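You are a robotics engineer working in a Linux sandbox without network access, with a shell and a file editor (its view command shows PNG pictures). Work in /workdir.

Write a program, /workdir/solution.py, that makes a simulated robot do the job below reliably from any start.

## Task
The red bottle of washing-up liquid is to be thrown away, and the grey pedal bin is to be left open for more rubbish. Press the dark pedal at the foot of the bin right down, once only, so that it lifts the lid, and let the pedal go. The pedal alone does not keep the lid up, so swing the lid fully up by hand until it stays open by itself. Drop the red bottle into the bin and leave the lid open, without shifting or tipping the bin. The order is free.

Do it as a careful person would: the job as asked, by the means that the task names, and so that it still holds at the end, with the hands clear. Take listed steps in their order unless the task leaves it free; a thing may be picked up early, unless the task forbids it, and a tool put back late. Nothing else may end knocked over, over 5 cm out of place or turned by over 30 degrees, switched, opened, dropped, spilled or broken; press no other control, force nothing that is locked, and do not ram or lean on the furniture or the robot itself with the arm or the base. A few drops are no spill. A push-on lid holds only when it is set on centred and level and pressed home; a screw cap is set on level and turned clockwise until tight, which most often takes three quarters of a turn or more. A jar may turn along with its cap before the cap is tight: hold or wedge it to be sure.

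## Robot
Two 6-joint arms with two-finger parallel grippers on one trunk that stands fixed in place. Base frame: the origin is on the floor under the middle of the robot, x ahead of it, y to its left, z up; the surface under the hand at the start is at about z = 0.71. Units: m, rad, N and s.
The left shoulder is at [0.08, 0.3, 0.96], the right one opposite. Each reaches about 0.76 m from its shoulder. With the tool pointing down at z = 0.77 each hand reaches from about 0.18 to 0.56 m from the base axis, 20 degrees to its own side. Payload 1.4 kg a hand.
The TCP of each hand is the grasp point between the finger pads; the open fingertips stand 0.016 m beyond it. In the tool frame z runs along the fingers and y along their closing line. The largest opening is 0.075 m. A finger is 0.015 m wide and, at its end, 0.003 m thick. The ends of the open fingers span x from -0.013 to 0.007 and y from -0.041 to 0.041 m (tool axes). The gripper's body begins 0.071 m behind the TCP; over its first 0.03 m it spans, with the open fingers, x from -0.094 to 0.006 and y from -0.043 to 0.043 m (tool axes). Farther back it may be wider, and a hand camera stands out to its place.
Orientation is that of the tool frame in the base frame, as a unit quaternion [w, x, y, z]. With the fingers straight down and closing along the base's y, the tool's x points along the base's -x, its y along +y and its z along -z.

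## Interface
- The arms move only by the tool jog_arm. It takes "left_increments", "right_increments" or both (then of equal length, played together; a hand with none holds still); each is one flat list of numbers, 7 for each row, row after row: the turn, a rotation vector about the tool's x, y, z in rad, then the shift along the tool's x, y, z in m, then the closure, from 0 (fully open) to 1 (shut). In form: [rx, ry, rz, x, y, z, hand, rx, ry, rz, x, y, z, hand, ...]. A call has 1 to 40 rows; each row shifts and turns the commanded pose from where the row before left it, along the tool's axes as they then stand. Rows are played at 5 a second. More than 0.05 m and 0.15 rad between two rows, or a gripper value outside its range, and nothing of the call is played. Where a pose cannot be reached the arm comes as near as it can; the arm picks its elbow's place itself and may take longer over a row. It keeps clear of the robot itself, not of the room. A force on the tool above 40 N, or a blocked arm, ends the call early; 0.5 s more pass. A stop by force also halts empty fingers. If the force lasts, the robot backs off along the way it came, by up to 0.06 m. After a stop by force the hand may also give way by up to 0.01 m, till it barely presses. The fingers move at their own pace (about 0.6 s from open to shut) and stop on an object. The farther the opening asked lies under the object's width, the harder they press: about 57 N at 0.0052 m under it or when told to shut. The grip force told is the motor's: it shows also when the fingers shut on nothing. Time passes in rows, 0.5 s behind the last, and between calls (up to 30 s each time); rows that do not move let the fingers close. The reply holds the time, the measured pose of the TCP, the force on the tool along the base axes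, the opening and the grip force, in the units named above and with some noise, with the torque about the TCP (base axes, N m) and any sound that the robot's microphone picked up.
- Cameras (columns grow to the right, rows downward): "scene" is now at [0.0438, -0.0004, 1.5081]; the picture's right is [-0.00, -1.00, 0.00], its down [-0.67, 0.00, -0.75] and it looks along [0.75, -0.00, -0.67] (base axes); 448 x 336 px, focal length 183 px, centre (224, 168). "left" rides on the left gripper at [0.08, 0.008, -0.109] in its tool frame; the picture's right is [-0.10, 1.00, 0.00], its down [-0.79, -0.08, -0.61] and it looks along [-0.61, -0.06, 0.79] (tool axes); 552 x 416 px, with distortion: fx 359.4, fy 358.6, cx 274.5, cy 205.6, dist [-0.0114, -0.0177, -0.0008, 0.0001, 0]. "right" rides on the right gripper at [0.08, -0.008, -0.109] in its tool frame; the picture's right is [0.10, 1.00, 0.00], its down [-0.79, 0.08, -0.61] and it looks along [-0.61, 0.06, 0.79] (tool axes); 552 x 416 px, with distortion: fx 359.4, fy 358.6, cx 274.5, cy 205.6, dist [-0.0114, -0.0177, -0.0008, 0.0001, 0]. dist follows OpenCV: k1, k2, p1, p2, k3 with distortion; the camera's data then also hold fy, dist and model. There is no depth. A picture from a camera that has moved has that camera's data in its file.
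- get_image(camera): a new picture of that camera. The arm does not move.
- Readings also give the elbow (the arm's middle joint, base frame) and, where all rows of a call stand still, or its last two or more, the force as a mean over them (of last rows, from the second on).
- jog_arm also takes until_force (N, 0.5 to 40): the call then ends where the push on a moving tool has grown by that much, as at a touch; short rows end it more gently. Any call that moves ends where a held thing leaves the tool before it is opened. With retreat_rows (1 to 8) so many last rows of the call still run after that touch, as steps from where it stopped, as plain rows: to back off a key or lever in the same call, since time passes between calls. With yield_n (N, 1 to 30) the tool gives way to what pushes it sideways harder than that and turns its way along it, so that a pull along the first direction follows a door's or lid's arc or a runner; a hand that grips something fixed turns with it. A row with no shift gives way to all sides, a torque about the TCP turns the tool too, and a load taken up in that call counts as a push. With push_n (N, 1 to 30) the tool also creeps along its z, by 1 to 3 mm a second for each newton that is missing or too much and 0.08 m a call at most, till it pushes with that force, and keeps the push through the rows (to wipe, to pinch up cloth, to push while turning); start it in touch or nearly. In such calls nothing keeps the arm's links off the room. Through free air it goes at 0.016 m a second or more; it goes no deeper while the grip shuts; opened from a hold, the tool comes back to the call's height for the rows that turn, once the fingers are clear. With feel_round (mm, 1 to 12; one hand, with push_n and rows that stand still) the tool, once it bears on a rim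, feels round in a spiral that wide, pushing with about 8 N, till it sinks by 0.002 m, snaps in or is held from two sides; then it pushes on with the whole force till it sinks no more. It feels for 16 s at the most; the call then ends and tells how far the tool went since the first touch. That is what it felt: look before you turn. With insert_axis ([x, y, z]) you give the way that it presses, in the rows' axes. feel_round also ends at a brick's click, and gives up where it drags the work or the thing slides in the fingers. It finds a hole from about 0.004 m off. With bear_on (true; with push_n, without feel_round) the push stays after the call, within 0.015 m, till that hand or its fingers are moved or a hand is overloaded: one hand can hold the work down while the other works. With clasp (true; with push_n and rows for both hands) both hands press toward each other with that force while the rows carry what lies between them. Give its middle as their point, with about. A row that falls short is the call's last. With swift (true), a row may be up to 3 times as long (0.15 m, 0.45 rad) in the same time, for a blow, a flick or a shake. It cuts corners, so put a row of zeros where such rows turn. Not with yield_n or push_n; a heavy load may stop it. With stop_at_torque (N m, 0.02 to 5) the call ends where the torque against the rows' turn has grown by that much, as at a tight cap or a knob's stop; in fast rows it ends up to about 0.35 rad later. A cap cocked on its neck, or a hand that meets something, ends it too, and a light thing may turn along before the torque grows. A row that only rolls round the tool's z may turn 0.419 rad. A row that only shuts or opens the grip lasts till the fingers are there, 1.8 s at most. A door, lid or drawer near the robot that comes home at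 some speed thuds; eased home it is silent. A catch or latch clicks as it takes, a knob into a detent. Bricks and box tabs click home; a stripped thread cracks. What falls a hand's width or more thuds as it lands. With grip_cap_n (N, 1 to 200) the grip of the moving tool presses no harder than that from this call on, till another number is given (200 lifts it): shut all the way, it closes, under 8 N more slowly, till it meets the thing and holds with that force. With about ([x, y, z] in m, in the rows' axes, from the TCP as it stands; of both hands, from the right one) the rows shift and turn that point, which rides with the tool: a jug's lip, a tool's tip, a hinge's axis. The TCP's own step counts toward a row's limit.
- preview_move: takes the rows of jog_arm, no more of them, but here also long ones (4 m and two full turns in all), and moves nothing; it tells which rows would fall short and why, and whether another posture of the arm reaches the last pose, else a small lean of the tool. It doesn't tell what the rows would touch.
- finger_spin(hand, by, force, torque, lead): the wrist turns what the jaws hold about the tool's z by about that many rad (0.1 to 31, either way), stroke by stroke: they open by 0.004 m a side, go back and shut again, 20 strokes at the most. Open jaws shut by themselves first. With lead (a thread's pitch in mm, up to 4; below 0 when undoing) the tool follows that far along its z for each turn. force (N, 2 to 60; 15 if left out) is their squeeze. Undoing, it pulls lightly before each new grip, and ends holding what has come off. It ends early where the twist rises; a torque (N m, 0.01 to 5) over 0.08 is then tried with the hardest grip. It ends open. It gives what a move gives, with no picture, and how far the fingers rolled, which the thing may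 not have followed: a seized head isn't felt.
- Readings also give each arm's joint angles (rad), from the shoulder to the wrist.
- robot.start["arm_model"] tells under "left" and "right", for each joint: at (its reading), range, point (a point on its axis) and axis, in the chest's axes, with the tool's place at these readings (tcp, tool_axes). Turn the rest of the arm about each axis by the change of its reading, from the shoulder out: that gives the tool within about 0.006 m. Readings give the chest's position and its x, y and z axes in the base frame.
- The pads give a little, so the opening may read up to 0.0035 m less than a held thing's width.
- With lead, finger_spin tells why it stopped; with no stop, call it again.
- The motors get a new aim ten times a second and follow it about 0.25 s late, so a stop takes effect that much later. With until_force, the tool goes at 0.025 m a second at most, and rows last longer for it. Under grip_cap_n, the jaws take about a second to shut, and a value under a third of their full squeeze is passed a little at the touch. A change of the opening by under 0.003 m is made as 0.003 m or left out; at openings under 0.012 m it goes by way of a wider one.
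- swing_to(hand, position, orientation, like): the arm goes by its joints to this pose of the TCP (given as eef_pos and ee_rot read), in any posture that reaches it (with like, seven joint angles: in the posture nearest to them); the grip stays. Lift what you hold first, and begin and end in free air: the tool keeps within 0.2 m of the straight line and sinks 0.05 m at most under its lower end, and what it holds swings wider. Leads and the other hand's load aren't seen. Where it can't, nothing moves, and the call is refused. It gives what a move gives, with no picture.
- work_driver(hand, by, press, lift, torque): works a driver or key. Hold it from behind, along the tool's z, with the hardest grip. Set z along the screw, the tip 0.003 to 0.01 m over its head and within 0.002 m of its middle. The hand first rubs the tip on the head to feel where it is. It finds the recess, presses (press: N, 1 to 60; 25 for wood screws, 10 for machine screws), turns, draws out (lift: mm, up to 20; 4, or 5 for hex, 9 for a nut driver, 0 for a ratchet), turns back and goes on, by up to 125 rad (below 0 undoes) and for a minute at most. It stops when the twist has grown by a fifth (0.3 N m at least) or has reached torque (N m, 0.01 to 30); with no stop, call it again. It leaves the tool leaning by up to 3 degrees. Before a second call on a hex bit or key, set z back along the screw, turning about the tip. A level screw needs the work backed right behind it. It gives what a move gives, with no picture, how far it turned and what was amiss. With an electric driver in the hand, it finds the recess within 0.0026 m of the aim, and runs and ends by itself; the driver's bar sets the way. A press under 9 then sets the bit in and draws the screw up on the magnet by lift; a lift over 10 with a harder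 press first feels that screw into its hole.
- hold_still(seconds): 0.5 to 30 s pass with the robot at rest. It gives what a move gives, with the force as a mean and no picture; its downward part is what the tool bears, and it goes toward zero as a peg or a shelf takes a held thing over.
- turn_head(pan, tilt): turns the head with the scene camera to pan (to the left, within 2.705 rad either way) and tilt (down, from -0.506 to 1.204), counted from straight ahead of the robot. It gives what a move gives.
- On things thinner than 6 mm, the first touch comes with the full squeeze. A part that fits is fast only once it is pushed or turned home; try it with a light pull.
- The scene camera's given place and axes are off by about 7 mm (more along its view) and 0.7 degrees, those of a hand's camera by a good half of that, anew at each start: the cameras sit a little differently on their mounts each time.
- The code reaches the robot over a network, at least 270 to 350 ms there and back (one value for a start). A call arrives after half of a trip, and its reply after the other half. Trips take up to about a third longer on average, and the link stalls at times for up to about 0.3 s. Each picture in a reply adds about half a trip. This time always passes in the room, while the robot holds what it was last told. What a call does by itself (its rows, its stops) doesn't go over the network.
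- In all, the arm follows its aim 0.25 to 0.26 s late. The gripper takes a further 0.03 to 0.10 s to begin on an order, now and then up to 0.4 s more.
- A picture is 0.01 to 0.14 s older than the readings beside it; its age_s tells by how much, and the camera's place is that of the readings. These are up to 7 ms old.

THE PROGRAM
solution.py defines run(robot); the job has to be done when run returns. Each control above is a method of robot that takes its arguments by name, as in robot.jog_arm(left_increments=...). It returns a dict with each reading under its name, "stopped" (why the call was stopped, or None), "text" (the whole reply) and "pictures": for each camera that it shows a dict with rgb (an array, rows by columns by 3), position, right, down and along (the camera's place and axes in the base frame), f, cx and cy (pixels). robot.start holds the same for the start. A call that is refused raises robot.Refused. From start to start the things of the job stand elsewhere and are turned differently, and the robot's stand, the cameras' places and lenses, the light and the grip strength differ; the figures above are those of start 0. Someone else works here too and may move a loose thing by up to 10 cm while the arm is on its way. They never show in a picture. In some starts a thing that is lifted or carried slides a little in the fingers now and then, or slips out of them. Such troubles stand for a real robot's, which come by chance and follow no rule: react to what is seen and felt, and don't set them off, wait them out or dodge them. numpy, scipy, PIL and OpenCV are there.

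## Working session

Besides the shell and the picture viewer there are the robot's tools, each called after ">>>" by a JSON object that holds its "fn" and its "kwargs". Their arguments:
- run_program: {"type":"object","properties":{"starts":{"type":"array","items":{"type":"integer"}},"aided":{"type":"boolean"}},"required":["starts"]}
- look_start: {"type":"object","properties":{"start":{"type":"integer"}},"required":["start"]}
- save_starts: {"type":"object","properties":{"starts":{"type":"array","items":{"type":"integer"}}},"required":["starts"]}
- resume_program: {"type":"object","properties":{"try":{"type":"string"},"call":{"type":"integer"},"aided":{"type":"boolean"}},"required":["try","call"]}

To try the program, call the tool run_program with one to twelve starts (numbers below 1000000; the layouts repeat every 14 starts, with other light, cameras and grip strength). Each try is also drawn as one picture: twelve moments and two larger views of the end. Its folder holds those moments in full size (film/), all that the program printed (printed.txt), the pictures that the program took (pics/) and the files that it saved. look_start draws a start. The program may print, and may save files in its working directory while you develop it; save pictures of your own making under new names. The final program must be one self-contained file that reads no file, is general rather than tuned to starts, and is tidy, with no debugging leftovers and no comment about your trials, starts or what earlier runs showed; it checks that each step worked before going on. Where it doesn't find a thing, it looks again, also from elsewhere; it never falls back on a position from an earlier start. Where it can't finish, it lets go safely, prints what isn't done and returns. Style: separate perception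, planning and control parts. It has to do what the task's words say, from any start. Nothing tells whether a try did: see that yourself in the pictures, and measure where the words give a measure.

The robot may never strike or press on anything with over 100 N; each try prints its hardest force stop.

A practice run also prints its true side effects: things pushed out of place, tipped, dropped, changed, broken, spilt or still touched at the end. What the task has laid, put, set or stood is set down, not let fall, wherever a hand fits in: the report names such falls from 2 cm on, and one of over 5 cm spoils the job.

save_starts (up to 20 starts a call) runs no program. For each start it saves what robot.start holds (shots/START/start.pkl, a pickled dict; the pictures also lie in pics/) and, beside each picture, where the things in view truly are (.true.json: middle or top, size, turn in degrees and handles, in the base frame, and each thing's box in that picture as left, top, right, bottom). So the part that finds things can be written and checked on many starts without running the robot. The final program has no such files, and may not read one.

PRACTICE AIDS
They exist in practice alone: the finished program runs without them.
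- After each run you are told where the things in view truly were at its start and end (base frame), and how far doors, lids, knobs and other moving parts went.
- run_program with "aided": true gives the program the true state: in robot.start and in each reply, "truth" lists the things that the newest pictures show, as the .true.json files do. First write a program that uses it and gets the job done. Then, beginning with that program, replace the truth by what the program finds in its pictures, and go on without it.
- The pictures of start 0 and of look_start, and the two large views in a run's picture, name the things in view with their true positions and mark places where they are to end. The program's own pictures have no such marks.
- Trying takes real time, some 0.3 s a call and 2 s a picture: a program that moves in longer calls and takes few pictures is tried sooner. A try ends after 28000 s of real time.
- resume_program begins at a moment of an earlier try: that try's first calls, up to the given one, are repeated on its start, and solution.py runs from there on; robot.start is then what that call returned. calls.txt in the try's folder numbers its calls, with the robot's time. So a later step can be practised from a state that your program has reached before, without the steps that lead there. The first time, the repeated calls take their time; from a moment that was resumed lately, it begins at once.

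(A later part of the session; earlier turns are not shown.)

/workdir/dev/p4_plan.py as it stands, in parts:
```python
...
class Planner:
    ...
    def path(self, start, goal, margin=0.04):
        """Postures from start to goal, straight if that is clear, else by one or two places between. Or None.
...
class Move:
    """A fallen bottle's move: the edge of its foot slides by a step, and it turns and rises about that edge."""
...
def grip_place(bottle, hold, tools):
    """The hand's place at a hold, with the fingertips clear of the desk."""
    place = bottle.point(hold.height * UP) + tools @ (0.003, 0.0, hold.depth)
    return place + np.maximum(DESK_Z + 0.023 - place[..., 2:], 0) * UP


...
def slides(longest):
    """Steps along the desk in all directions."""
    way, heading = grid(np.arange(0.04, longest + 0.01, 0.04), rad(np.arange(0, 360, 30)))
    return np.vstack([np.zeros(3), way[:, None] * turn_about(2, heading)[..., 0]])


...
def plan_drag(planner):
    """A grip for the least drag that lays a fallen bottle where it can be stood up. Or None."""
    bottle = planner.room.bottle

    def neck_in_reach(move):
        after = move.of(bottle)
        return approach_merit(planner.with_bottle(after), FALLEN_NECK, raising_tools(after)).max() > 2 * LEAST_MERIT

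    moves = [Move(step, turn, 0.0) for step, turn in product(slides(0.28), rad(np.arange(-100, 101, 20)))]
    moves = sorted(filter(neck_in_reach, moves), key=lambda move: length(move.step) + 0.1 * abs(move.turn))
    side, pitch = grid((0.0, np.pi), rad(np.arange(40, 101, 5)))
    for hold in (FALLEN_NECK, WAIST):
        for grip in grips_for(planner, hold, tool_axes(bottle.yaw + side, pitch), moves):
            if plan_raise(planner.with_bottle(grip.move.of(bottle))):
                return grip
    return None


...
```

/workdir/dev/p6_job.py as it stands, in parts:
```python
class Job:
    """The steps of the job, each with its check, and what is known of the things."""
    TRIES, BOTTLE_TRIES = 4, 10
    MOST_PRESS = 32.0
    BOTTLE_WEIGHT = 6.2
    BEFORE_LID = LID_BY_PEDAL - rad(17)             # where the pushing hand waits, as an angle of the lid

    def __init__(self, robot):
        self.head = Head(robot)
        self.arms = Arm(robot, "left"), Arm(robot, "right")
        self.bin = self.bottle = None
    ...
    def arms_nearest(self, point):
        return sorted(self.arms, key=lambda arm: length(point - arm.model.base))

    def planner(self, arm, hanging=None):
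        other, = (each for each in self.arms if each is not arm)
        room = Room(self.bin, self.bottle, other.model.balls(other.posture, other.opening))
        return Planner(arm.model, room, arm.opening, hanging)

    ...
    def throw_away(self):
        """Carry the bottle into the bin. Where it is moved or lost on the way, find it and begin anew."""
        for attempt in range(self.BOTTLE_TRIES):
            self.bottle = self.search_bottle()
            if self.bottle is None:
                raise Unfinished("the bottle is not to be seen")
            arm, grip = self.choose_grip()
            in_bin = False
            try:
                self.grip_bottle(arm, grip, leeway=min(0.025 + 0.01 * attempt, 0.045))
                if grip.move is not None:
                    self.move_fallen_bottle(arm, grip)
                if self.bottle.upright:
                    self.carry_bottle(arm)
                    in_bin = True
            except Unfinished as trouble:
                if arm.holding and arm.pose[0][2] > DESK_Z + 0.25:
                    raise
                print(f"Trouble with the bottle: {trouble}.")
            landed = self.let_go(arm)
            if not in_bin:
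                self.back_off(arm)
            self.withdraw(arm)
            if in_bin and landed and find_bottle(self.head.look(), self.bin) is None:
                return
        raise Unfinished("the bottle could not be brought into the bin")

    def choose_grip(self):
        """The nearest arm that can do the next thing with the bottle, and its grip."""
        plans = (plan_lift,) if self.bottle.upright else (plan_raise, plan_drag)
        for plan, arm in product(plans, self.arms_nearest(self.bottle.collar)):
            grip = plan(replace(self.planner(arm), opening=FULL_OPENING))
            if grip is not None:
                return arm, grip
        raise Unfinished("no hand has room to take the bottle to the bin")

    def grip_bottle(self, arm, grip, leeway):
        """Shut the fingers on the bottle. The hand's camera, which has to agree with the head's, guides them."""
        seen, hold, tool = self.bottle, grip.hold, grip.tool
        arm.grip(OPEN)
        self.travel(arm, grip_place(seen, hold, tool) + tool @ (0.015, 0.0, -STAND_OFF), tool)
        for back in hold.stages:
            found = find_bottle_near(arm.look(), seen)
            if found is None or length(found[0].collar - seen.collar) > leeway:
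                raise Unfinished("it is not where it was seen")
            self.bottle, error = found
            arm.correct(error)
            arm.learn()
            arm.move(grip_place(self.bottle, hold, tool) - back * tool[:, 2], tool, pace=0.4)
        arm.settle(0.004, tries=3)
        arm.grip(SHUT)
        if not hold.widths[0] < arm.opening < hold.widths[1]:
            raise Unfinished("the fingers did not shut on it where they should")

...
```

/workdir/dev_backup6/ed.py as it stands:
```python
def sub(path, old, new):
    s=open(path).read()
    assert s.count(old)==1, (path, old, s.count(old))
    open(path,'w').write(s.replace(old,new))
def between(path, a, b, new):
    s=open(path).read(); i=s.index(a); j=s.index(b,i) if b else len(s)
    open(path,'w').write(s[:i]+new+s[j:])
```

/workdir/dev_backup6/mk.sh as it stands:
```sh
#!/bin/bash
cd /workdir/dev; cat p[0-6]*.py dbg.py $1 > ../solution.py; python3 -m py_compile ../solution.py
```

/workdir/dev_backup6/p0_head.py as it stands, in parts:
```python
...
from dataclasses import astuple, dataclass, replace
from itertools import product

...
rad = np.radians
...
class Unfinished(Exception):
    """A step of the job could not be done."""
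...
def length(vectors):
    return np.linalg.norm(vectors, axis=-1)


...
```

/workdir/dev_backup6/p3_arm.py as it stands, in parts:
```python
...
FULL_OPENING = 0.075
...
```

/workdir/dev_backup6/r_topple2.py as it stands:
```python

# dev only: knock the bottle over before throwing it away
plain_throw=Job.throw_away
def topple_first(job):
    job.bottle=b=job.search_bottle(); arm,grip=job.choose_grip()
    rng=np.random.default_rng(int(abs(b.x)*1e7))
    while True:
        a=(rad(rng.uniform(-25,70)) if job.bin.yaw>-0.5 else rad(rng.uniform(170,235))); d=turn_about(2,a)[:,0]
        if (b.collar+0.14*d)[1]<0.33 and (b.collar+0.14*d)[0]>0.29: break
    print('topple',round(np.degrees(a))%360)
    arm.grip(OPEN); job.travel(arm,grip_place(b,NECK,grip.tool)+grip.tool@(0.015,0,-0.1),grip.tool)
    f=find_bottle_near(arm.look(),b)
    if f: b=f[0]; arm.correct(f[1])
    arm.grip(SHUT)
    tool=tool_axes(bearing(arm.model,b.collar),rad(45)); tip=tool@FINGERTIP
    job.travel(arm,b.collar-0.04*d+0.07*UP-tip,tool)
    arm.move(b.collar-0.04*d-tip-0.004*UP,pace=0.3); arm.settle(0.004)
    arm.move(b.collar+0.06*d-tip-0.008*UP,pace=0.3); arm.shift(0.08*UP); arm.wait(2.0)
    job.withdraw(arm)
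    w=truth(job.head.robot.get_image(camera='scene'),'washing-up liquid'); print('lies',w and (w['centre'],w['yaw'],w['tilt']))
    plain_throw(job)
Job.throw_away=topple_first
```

View /workdir/pics/a.png

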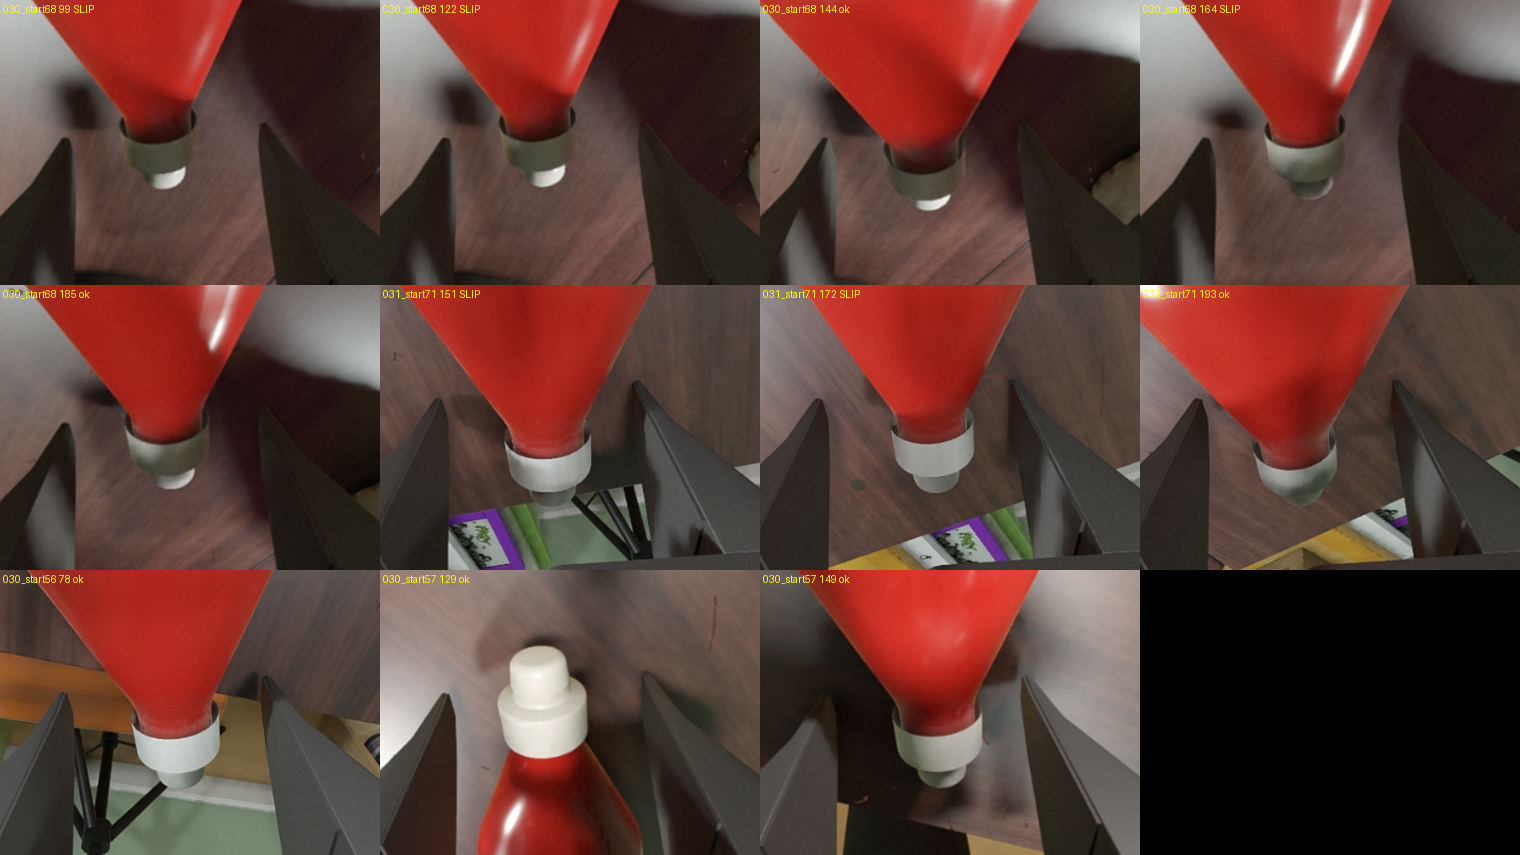

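```bash
cd /workdir && python3 - <<'E'
import sys; sys.path.insert(0,'dev')
from ed import *
P='dev/p4_plan.py'; J='dev/p6_job.py'
sub(P,'DESK_Z + 0.023 - place','DESK_Z + 0.021 - place')
sub(P,'''    moves = [Move(step, turn, 0.0) for step, turn in product(slides(0.28), rad(np.arange(-100, 101, 20)))]
''','''    turns = rad(np.arange(-100, 101, 20))
    moves = [Move(step, turn, 0.0) for step, turn in product(slides(0.28), turns) if turn or step.any()]
''')
sub('dev/p0_head.py','from itertools import product','from itertools import islice, product')
sub(J,'TRIES, BOTTLE_TRIES = 4, 10','TRIES, BOTTLE_TRIES = 4, 14')
sub(J,'''        for attempt in range(self.BOTTLE_TRIES):
''','''        tried_at = []
        for _ in range(self.BOTTLE_TRIES):
''')
sub(J,'''            arm, grip = self.choose_grip()
''','''            # Where the bottle is found at the same place again, allow more for the cameras, then try another way.
            repeats = sum(length(self.bottle.collar - place) < 0.015 for place in tried_at)
            tried_at.append(self.bottle.collar)
            arm, grip = self.choose_grip(passing_over=repeats // 2)
''')
sub(J,'leeway=min(0.025 + 0.01 * attempt, 0.045))','leeway=0.045 if repeats else 0.025)')
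between(J,'    def choose_grip(self):','    def grip_bottle','''    def choose_grip(self, passing_over):
        """An arm that can do the next thing with the bottle, and its grip. The best choices come first."""
        plans = (plan_lift,) if self.bottle.upright else (plan_raise, plan_drag)
        tried = ((arm, plan(replace(self.planner(arm), opening=FULL_OPENING)))
                 for plan, arm in product(plans, self.arms_nearest(self.bottle.collar)))
        choices = list(islice(((arm, grip) for arm, grip in tried if grip), passing_over + 1))
        if not choices:
            raise Unfinished("no hand has room to take the bottle to the bin")
        return choices[passing_over % len(choices)]

''')
for f in('r_topple.py','r_topple2.py'): sub('dev/'+f,'job.choose_grip()','job.choose_grip(0)')
E
grep -n choose_grip dev/r_*.py; dev/mk.sh r_topple2.py
```

```text
dev/r_stale.py:3:plain_choose=Job.choose_grip
dev/r_stale.py:15:Job.choose_grip=stale_choose
dev/r_topple.py:5:    job.bottle=b=job.search_bottle(); arm,grip=job.choose_grip(0)
dev/r_topple2.py:5:    job.bottle=b=job.search_bottle(); arm,grip=job.choose_grip(0)
```

>>> {"fn": "run_program", "kwargs": {"starts": [56,64,65,66,67], "aided": true}}

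```text
start 56: the program ran to its end; ended at 265 s after 142 calls; force stops 0; side effects: none; picture: runs/033_start56/film.png
truly, at the start (base frame, m): pedal middle [0.4, -0.1, 0.749], turned to -0.0 degrees (shut 0.0, open 6.0); pedal bin lid middle [0.549, -0.1, 1.073], turned to -0.0 degrees (shut 0.0, open 94.0); washing-up liquid middle [0.522, 0.168, 0.822], turned 20.0 degrees; pedal bin middle [0.55, -0.1, 0.882], turned -90.0 degrees; black tin lid middle [0.558, -0.385, 0.727], turned -90.0 degrees; black polish tin middle [0.558, -0.385, 0.719], turned -90.0 degrees; nail brush middle [0.56, -0.495, 0.727], turned -102.0 degrees; right desk drawer middle [0.411, -0.49, 0.615], slid to 0.0 (shut 0.0, open 0.26); sticker middle [0.712, -0.23, 0.71], turned -80.0 degrees; sponge middle [0.558, -0.615, 0.726]; left desk drawer middle [0.411, 0.01, 0.615], slid to 0.0 (shut 0.0, open 0.26); right trainer middle [0.762, 0.139, 0.758], turned -29.0 degrees; yellow toothbrush middle [0.757, -0.114, 0.718], turned 20.0 degrees
truly, at the end (base frame, m): pedal middle [0.4, -0.1, 0.749], turned to -0.0 degrees (shut 0.0, open 6.0); pedal bin lid middle [0.698, -0.1, 1.184], turned to 94.0 degrees (shut 0.0, open 94.0); washing-up liquid middle [0.594, 0.216, 0.749], turned -43.0 degrees; pedal bin middle [0.55, -0.1, 0.882], turned -90.0 degrees; black tin lid middle [0.558, -0.385, 0.727], turned -90.0 degrees; black polish tin middle [0.558, -0.385, 0.719], turned -90.0 degrees; nail brush middle [0.56, -0.495, 0.727], turned -102.0 degrees; right desk drawer middle [0.411, -0.49, 0.615], slid to 0.0 (shut 0.0, open 0.26)
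truly, parts that move: pedal turns from 0 (shut) to 6 (open) degrees: -0 at the start, -0 to 6.5 on the way, -0 at the end; pedal bin lid turns from 0 (shut) to 94 (open) degrees: -0 at the start, -0 to 94 on the way, 94 at the end; right desk drawer slides from 0 (shut) to 260 (open) mm: 0 at the start, 0 to 0 on the way, 0 at the end; left desk drawer slides from 0 (shut) to 260 (open) mm: 0 at the start, 0 to 0 on the way, 0 at the end
topple 18
lies ([0.594, 0.216, 0.749], -43.0, 90)
Trouble with the bottle: it is not where it was seen.
Trouble with the bottle: it is not where it was seen.
Trouble with the bottle: it is not where it was seen.
Trouble with the bottle: it is not where it was seen.
Not done: the bottle is not known to be in the bin. The reason: the bottle is not to be seen.

start 64: the program ran to its end; ended at 515 s after 209 calls; force stops 0; side effects: shoe right was pushed out of place; picture: runs/033_start64/film.png
truly, at the start (base frame, m): pedal middle [0.4, -0.1, 0.749], turned to -0.0 degrees (shut 0.0, open 6.0); pedal bin lid middle [0.549, -0.1, 1.073], turned to -0.0 degrees (shut 0.0, open 94.0); washing-up liquid middle [0.526, 0.187, 0.822], turned 154.0 degrees; pedal bin middle [0.55, -0.1, 0.882], turned -90.0 degrees; black tin lid middle [0.558, -0.385, 0.727], turned -90.0 degrees; black polish tin middle [0.558, -0.385, 0.719], turned -90.0 degrees; nail brush middle [0.56, -0.495, 0.727], turned -102.0 degrees; right desk drawer middle [0.411, -0.49, 0.615], slid to 0.0 (shut 0.0, open 0.26); sticker middle [0.712, -0.23, 0.71], turned -80.0 degrees; sponge middle [0.558, -0.615, 0.726]; left desk drawer middle [0.411, 0.01, 0.615], slid to 0.0 (shut 0.0, open 0.26); right trainer middle [0.762, 0.139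, 0.758], turned -29.0 degrees; yellow toothbrush middle [0.757, -0.114, 0.718], turned 20.0 degrees
truly, at the end (base frame, m): pedal middle [0.4, -0.1, 0.749], turned to -0.0 degrees (shut 0.0, open 6.0); pedal bin lid middle [0.698, -0.1, 1.184], turned to 94.0 degrees (shut 0.0, open 94.0); washing-up liquid middle [0.492, -0.048, 0.847], turned -169.0 degrees; pedal bin middle [0.55, -0.1, 0.882], turned -90.0 degrees; black tin lid middle [0.558, -0.385, 0.727], turned -90.0 degrees; black polish tin middle [0.558, -0.385, 0.719], turned -90.0 degrees; nail brush middle [0.56, -0.495, 0.727], turned -102.0 degrees; right desk drawer middle [0.411, -0.49, 0.615], slid to 0.0 (shut 0.0, open 0.26)
truly, parts that move: pedal turns from 0 (shut) to 6 (open) degrees: -0 at the start, -0 to 6.5 on the way, -0 at the end; pedal bin lid turns from 0 (shut) to 94 (open) degrees: -0 at the start, -0 to 94 on the way, 94 at the end; right desk drawer slides from 0 (shut) to 260 (open) mm: 0 at the start, 0 to 0 on the way, 0 at the end; left desk drawer slides from 0 (shut) to 260 (open) mm: 0 at the start, 0 to 0 on the way, 0 at the end
topple 339
lies ([0.664, 0.124, 0.749], 61.0, 90)
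Trouble with the bottle: it is not where it was seen.
Trouble with the bottle: it is not where it was seen.
Trouble with the bottle: it is not where it was seen.
Trouble with the bottle: it is not where it was seen.
Trouble with the bottle: it is not where it was seen.
Trouble with the bottle: it is not where it was seen.
Trouble with the bottle: the left arm does not reach so far.
Trouble with the bottle: it is not where it was seen.
The bottle is in the bin and the lid stands open.

start 65: the program ran to its end; ended at 196 s after 93 calls; force stops 0; side effects: none; picture: runs/033_start65/film.png
truly, at the start (base frame, m): pedal middle [0.4, -0.1, 0.749], turned to -0.0 degrees (shut 0.0, open 6.0); pedal bin lid middle [0.549, -0.1, 1.073], turned to -0.0 degrees (shut 0.0, open 94.0); washing-up liquid middle [0.436, 0.21, 0.822], turned 50.0 degrees; pedal bin middle [0.55, -0.1, 0.882], turned -90.0 degrees; black tin lid middle [0.558, -0.385, 0.727], turned -90.0 degrees; black polish tin middle [0.558, -0.385, 0.719], turned -90.0 degrees; nail brush middle [0.56, -0.495, 0.727], turned -102.0 degrees; right desk drawer middle [0.411, -0.49, 0.615], slid to 0.0 (shut 0.0, open 0.26); sticker middle [0.712, -0.23, 0.71], turned -80.0 degrees; sponge middle [0.558, -0.615, 0.726]; left desk drawer middle [0.411, 0.01, 0.615], slid to 0.0 (shut 0.0, open 0.26); right trainer middle [0.762, 0.139, 0.758], turned -29.0 degrees
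truly, at the end (base frame, m): pedal middle [0.4, -0.1, 0.749], turned to -0.0 degrees (shut 0.0, open 6.0); pedal bin lid middle [0.698, -0.1, 1.184], turned to 94.0 degrees (shut 0.0, open 94.0); washing-up liquid middle [0.604, -0.133, 0.846], turned 50.0 degrees; pedal bin middle [0.55, -0.1, 0.882], turned -90.0 degrees; black tin lid middle [0.558, -0.385, 0.727], turned -90.0 degrees; black polish tin middle [0.558, -0.385, 0.719], turned -90.0 degrees; nail brush middle [0.56, -0.495, 0.727], turned -102.0 degrees; right desk drawer middle [0.411, -0.49, 0.615], slid to 0.0 (shut 0.0, open 0.26)
truly, parts that move: pedal turns from 0 (shut) to 6 (open) degrees: -0 at the start, -0 to 6.5 on the way, -0 at the end; pedal bin lid turns from 0 (shut) to 94 (open) degrees: -0 at the start, -0 to 94 on the way, 94 at the end; right desk drawer slides from 0 (shut) to 260 (open) mm: 0 at the start, 0 to 0 on the way, 0 at the end; left desk drawer slides from 0 (shut) to 260 (open) mm: 0 at the start, 0 to 0 on the way, 0 at the end
topple 32
lies ([0.435, 0.21, 0.823], 51.0, 0)
The bottle is in the bin and the lid stands open.

start 66: the program ran to its end; ended at 301 s after 138 calls; force stops 0; side effects: none; picture: runs/033_start66/film.png
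truly, at the start (base frame, m): pedal middle [0.4, -0.1, 0.749], turned to -0.0 degrees (shut 0.0, open 6.0); pedal bin lid middle [0.549, -0.1, 1.073], turned to -0.0 degrees (shut 0.0, open 94.0); washing-up liquid middle [0.466, 0.211, 0.822], turned 59.0 degrees; pedal bin middle [0.55, -0.1, 0.882], turned -90.0 degrees; black tin lid middle [0.558, -0.385, 0.727], turned -90.0 degrees; black polish tin middle [0.558, -0.385, 0.719], turned -90.0 degrees; nail brush middle [0.56, -0.495, 0.727], turned -102.0 degrees; right desk drawer middle [0.411, -0.49, 0.615], slid to 0.0 (shut 0.0, open 0.26); sticker middle [0.712, -0.23, 0.71], turned -80.0 degrees; sponge middle [0.558, -0.615, 0.726]; left desk drawer middle [0.411, 0.01, 0.615], slid to 0.0 (shut 0.0, open 0.26); right trainer middle [0.762, 0.139, 0.758], turned -29.0 degrees; yellow toothbrush middle [0.757, -0.114, 0.718], turned 20.0 degrees
truly, at the end (base frame, m): pedal middle [0.4, -0.1, 0.749], turned to -0.0 degrees (shut 0.0, open 6.0); pedal bin lid middle [0.698, -0.1, 1.184], turned to 94.0 degrees (shut 0.0, open 94.0); washing-up liquid middle [0.55, -0.102, 0.759], turned 33.0 degrees; pedal bin middle [0.55, -0.1, 0.882], turned -90.0 degrees; black tin lid middle [0.558, -0.385, 0.727], turned -90.0 degrees; black polish tin middle [0.558, -0.385, 0.719], turned -90.0 degrees; nail brush middle [0.56, -0.495, 0.727], turned -102.0 degrees; right desk drawer middle [0.411, -0.49, 0.615], slid to 0.0 (shut 0.0, open 0.26)
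truly, parts that move: pedal turns from 0 (shut) to 6 (open) degrees: -0 at the start, -0 to 6.5 on the way, -0 at the end; pedal bin lid turns from 0 (shut) to 94 (open) degrees: -0 at the start, -0 to 94 on the way, 94 at the end; right desk drawer slides from 0 (shut) to 260 (open) mm: 0 at the start, 0 to 0 on the way, 0 at the end; left desk drawer slides from 0 (shut) to 260 (open) mm: 0 at the start, 0 to 0 on the way, 0 at the end; lamp head turns from 0 (shut) to 30 (open) degrees: 0.1 at the start, 0.1 to 0.1 on the way, 0.1 at the end
topple 31
lies ([0.591, 0.155, 0.735], 55.0, 90)
The bottle is in the bin and the lid stands open.

start 67: the program ran to its end; ended at 265 s after 112 calls; force stops 0; side effects: none; picture: runs/033_start67/film.png
truly, at the start (base frame, m): pedal middle [0.392, -0.071, 0.749], turned to -0.0 degrees (shut 0.0, open 6.0); pedal bin lid middle [0.539, -0.095, 1.073], turned to -0.0 degrees (shut 0.0, open 94.0); washing-up liquid middle [0.512, 0.191, 0.822], turned -26.0 degrees; pedal bin middle [0.54, -0.095, 0.882], turned -99.0 degrees; black tin lid middle [0.608, -0.335, 0.727], turned -90.0 degrees; black polish tin middle [0.608, -0.335, 0.719], turned -90.0 degrees; nail brush middle [0.61, -0.445, 0.727], turned -102.0 degrees; right desk drawer middle [0.461, -0.44, 0.615], slid to 0.0 (shut 0.0, open 0.26); left desk drawer middle [0.461, 0.06, 0.615], slid to 0.0 (shut 0.0, open 0.26); sponge middle [0.608, -0.565, 0.726]; sticker middle [0.762, -0.18, 0.71], turned -80.0 degrees; right trainer middle [0.812, 0.189, 0.758], turned -29.0 degrees
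truly, at the end (base frame, m): pedal middle [0.392, -0.071, 0.749], turned to -0.0 degrees (shut 0.0, open 6.0); pedal bin lid middle [0.686, -0.119, 1.184], turned to 94.0 degrees (shut 0.0, open 94.0); washing-up liquid middle [0.495, -0.06, 0.847], turned -124.0 degrees; pedal bin middle [0.54, -0.095, 0.882], turned -99.0 degrees; black tin lid middle [0.608, -0.335, 0.727], turned -90.0 degrees; right desk drawer middle [0.461, -0.44, 0.615], slid to 0.0 (shut 0.0, open 0.26); black polish tin middle [0.608, -0.335, 0.719], turned -90.0 degrees; nail brush middle [0.61, -0.445, 0.727], turned -102.0 degrees
truly, parts that move: pedal turns from 0 (shut) to 6 (open) degrees: -0 at the start, -0 to 6.5 on the way, -0 at the end; pedal bin lid turns from 0 (shut) to 94 (open) degrees: -0 at the start, -0 to 94 on the way, 94 at the end; right desk drawer slides from 0 (shut) to 260 (open) mm: 0 at the start, 0 to 0 on the way, 0 at the end; left desk drawer slides from 0 (shut) to 260 (open) mm: 0 at the start, 0 to 0 on the way, 0 at the end
topple 31
lies ([0.567, 0.299, 0.735], -28.0, 90)
The bottle is in the bin and the lid stands open.
```

```bash
cd /workdir && cat dev/final.sh && bash dev/final.sh && wc -l solution.py && awk 'length>120' solution.py | head && python3 -m pyflakes solution.py 2>&1 | head; ls dev keep
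```

```text
#!/bin/bash
cd /workdir/dev
cat p[0-6]*.py | grep -vE "^\s+(note|show)\(" | python3 -c "
import sys,re
s=sys.stdin.read()
s=re.sub(r'\n{4,}','\n\n\n',s)
s=re.sub(r'([^\n])\n\n(# -----|@dataclass|class |def )',r'\1\n\n\n\2',s)
s=re.sub(r'(# -----[^\n]*)\n\n\n',r'\1\n\n',s)
sys.stdout.write(s.rstrip()+'\n')" > ../solution.py
python3 -m py_compile ../solution.py
1458 solution.py
python3.13: No module named pyflakes
dev:
dbg.py
e1.py
e2.py
e3.py
e4.py
e5.py
e6.py
ed.py
final.sh
lib0.py
logs.py
mk.sh
mkr.sh
p0_head.py
p1_shapes.py
p2_see.py
p3_arm.py
p4_plan.py
p5_ctl.py
p6_job.py
r_bottle.py
r_hang.py
r_probe.py
r_stale.py
r_topple.py
r_topple2.py
sb.sh
sheet.py
sum.sh
t_61.py
t_61b.py
t_aim.py
t_bin.py
t_bin2.py
t_bot.py
t_cal.py
t_cal2.py
t_cal3.py
t_cap.py
t_cover.py
t_fall.py
t_flat.py
t_lean.py
t_lean2.py
t_lie.py
t_lie2.py
t_model.py
t_off.py
t_off2.py
t_ped.py
t_peek.py
t_plan.py
t_plan2.py
t_probe.py
t_prof.py
t_see.py
t_short.py
t_stiff.py
t_stretch.py
t_txt.py
vis.py

keep:
solution_v1_unaided12.py
```

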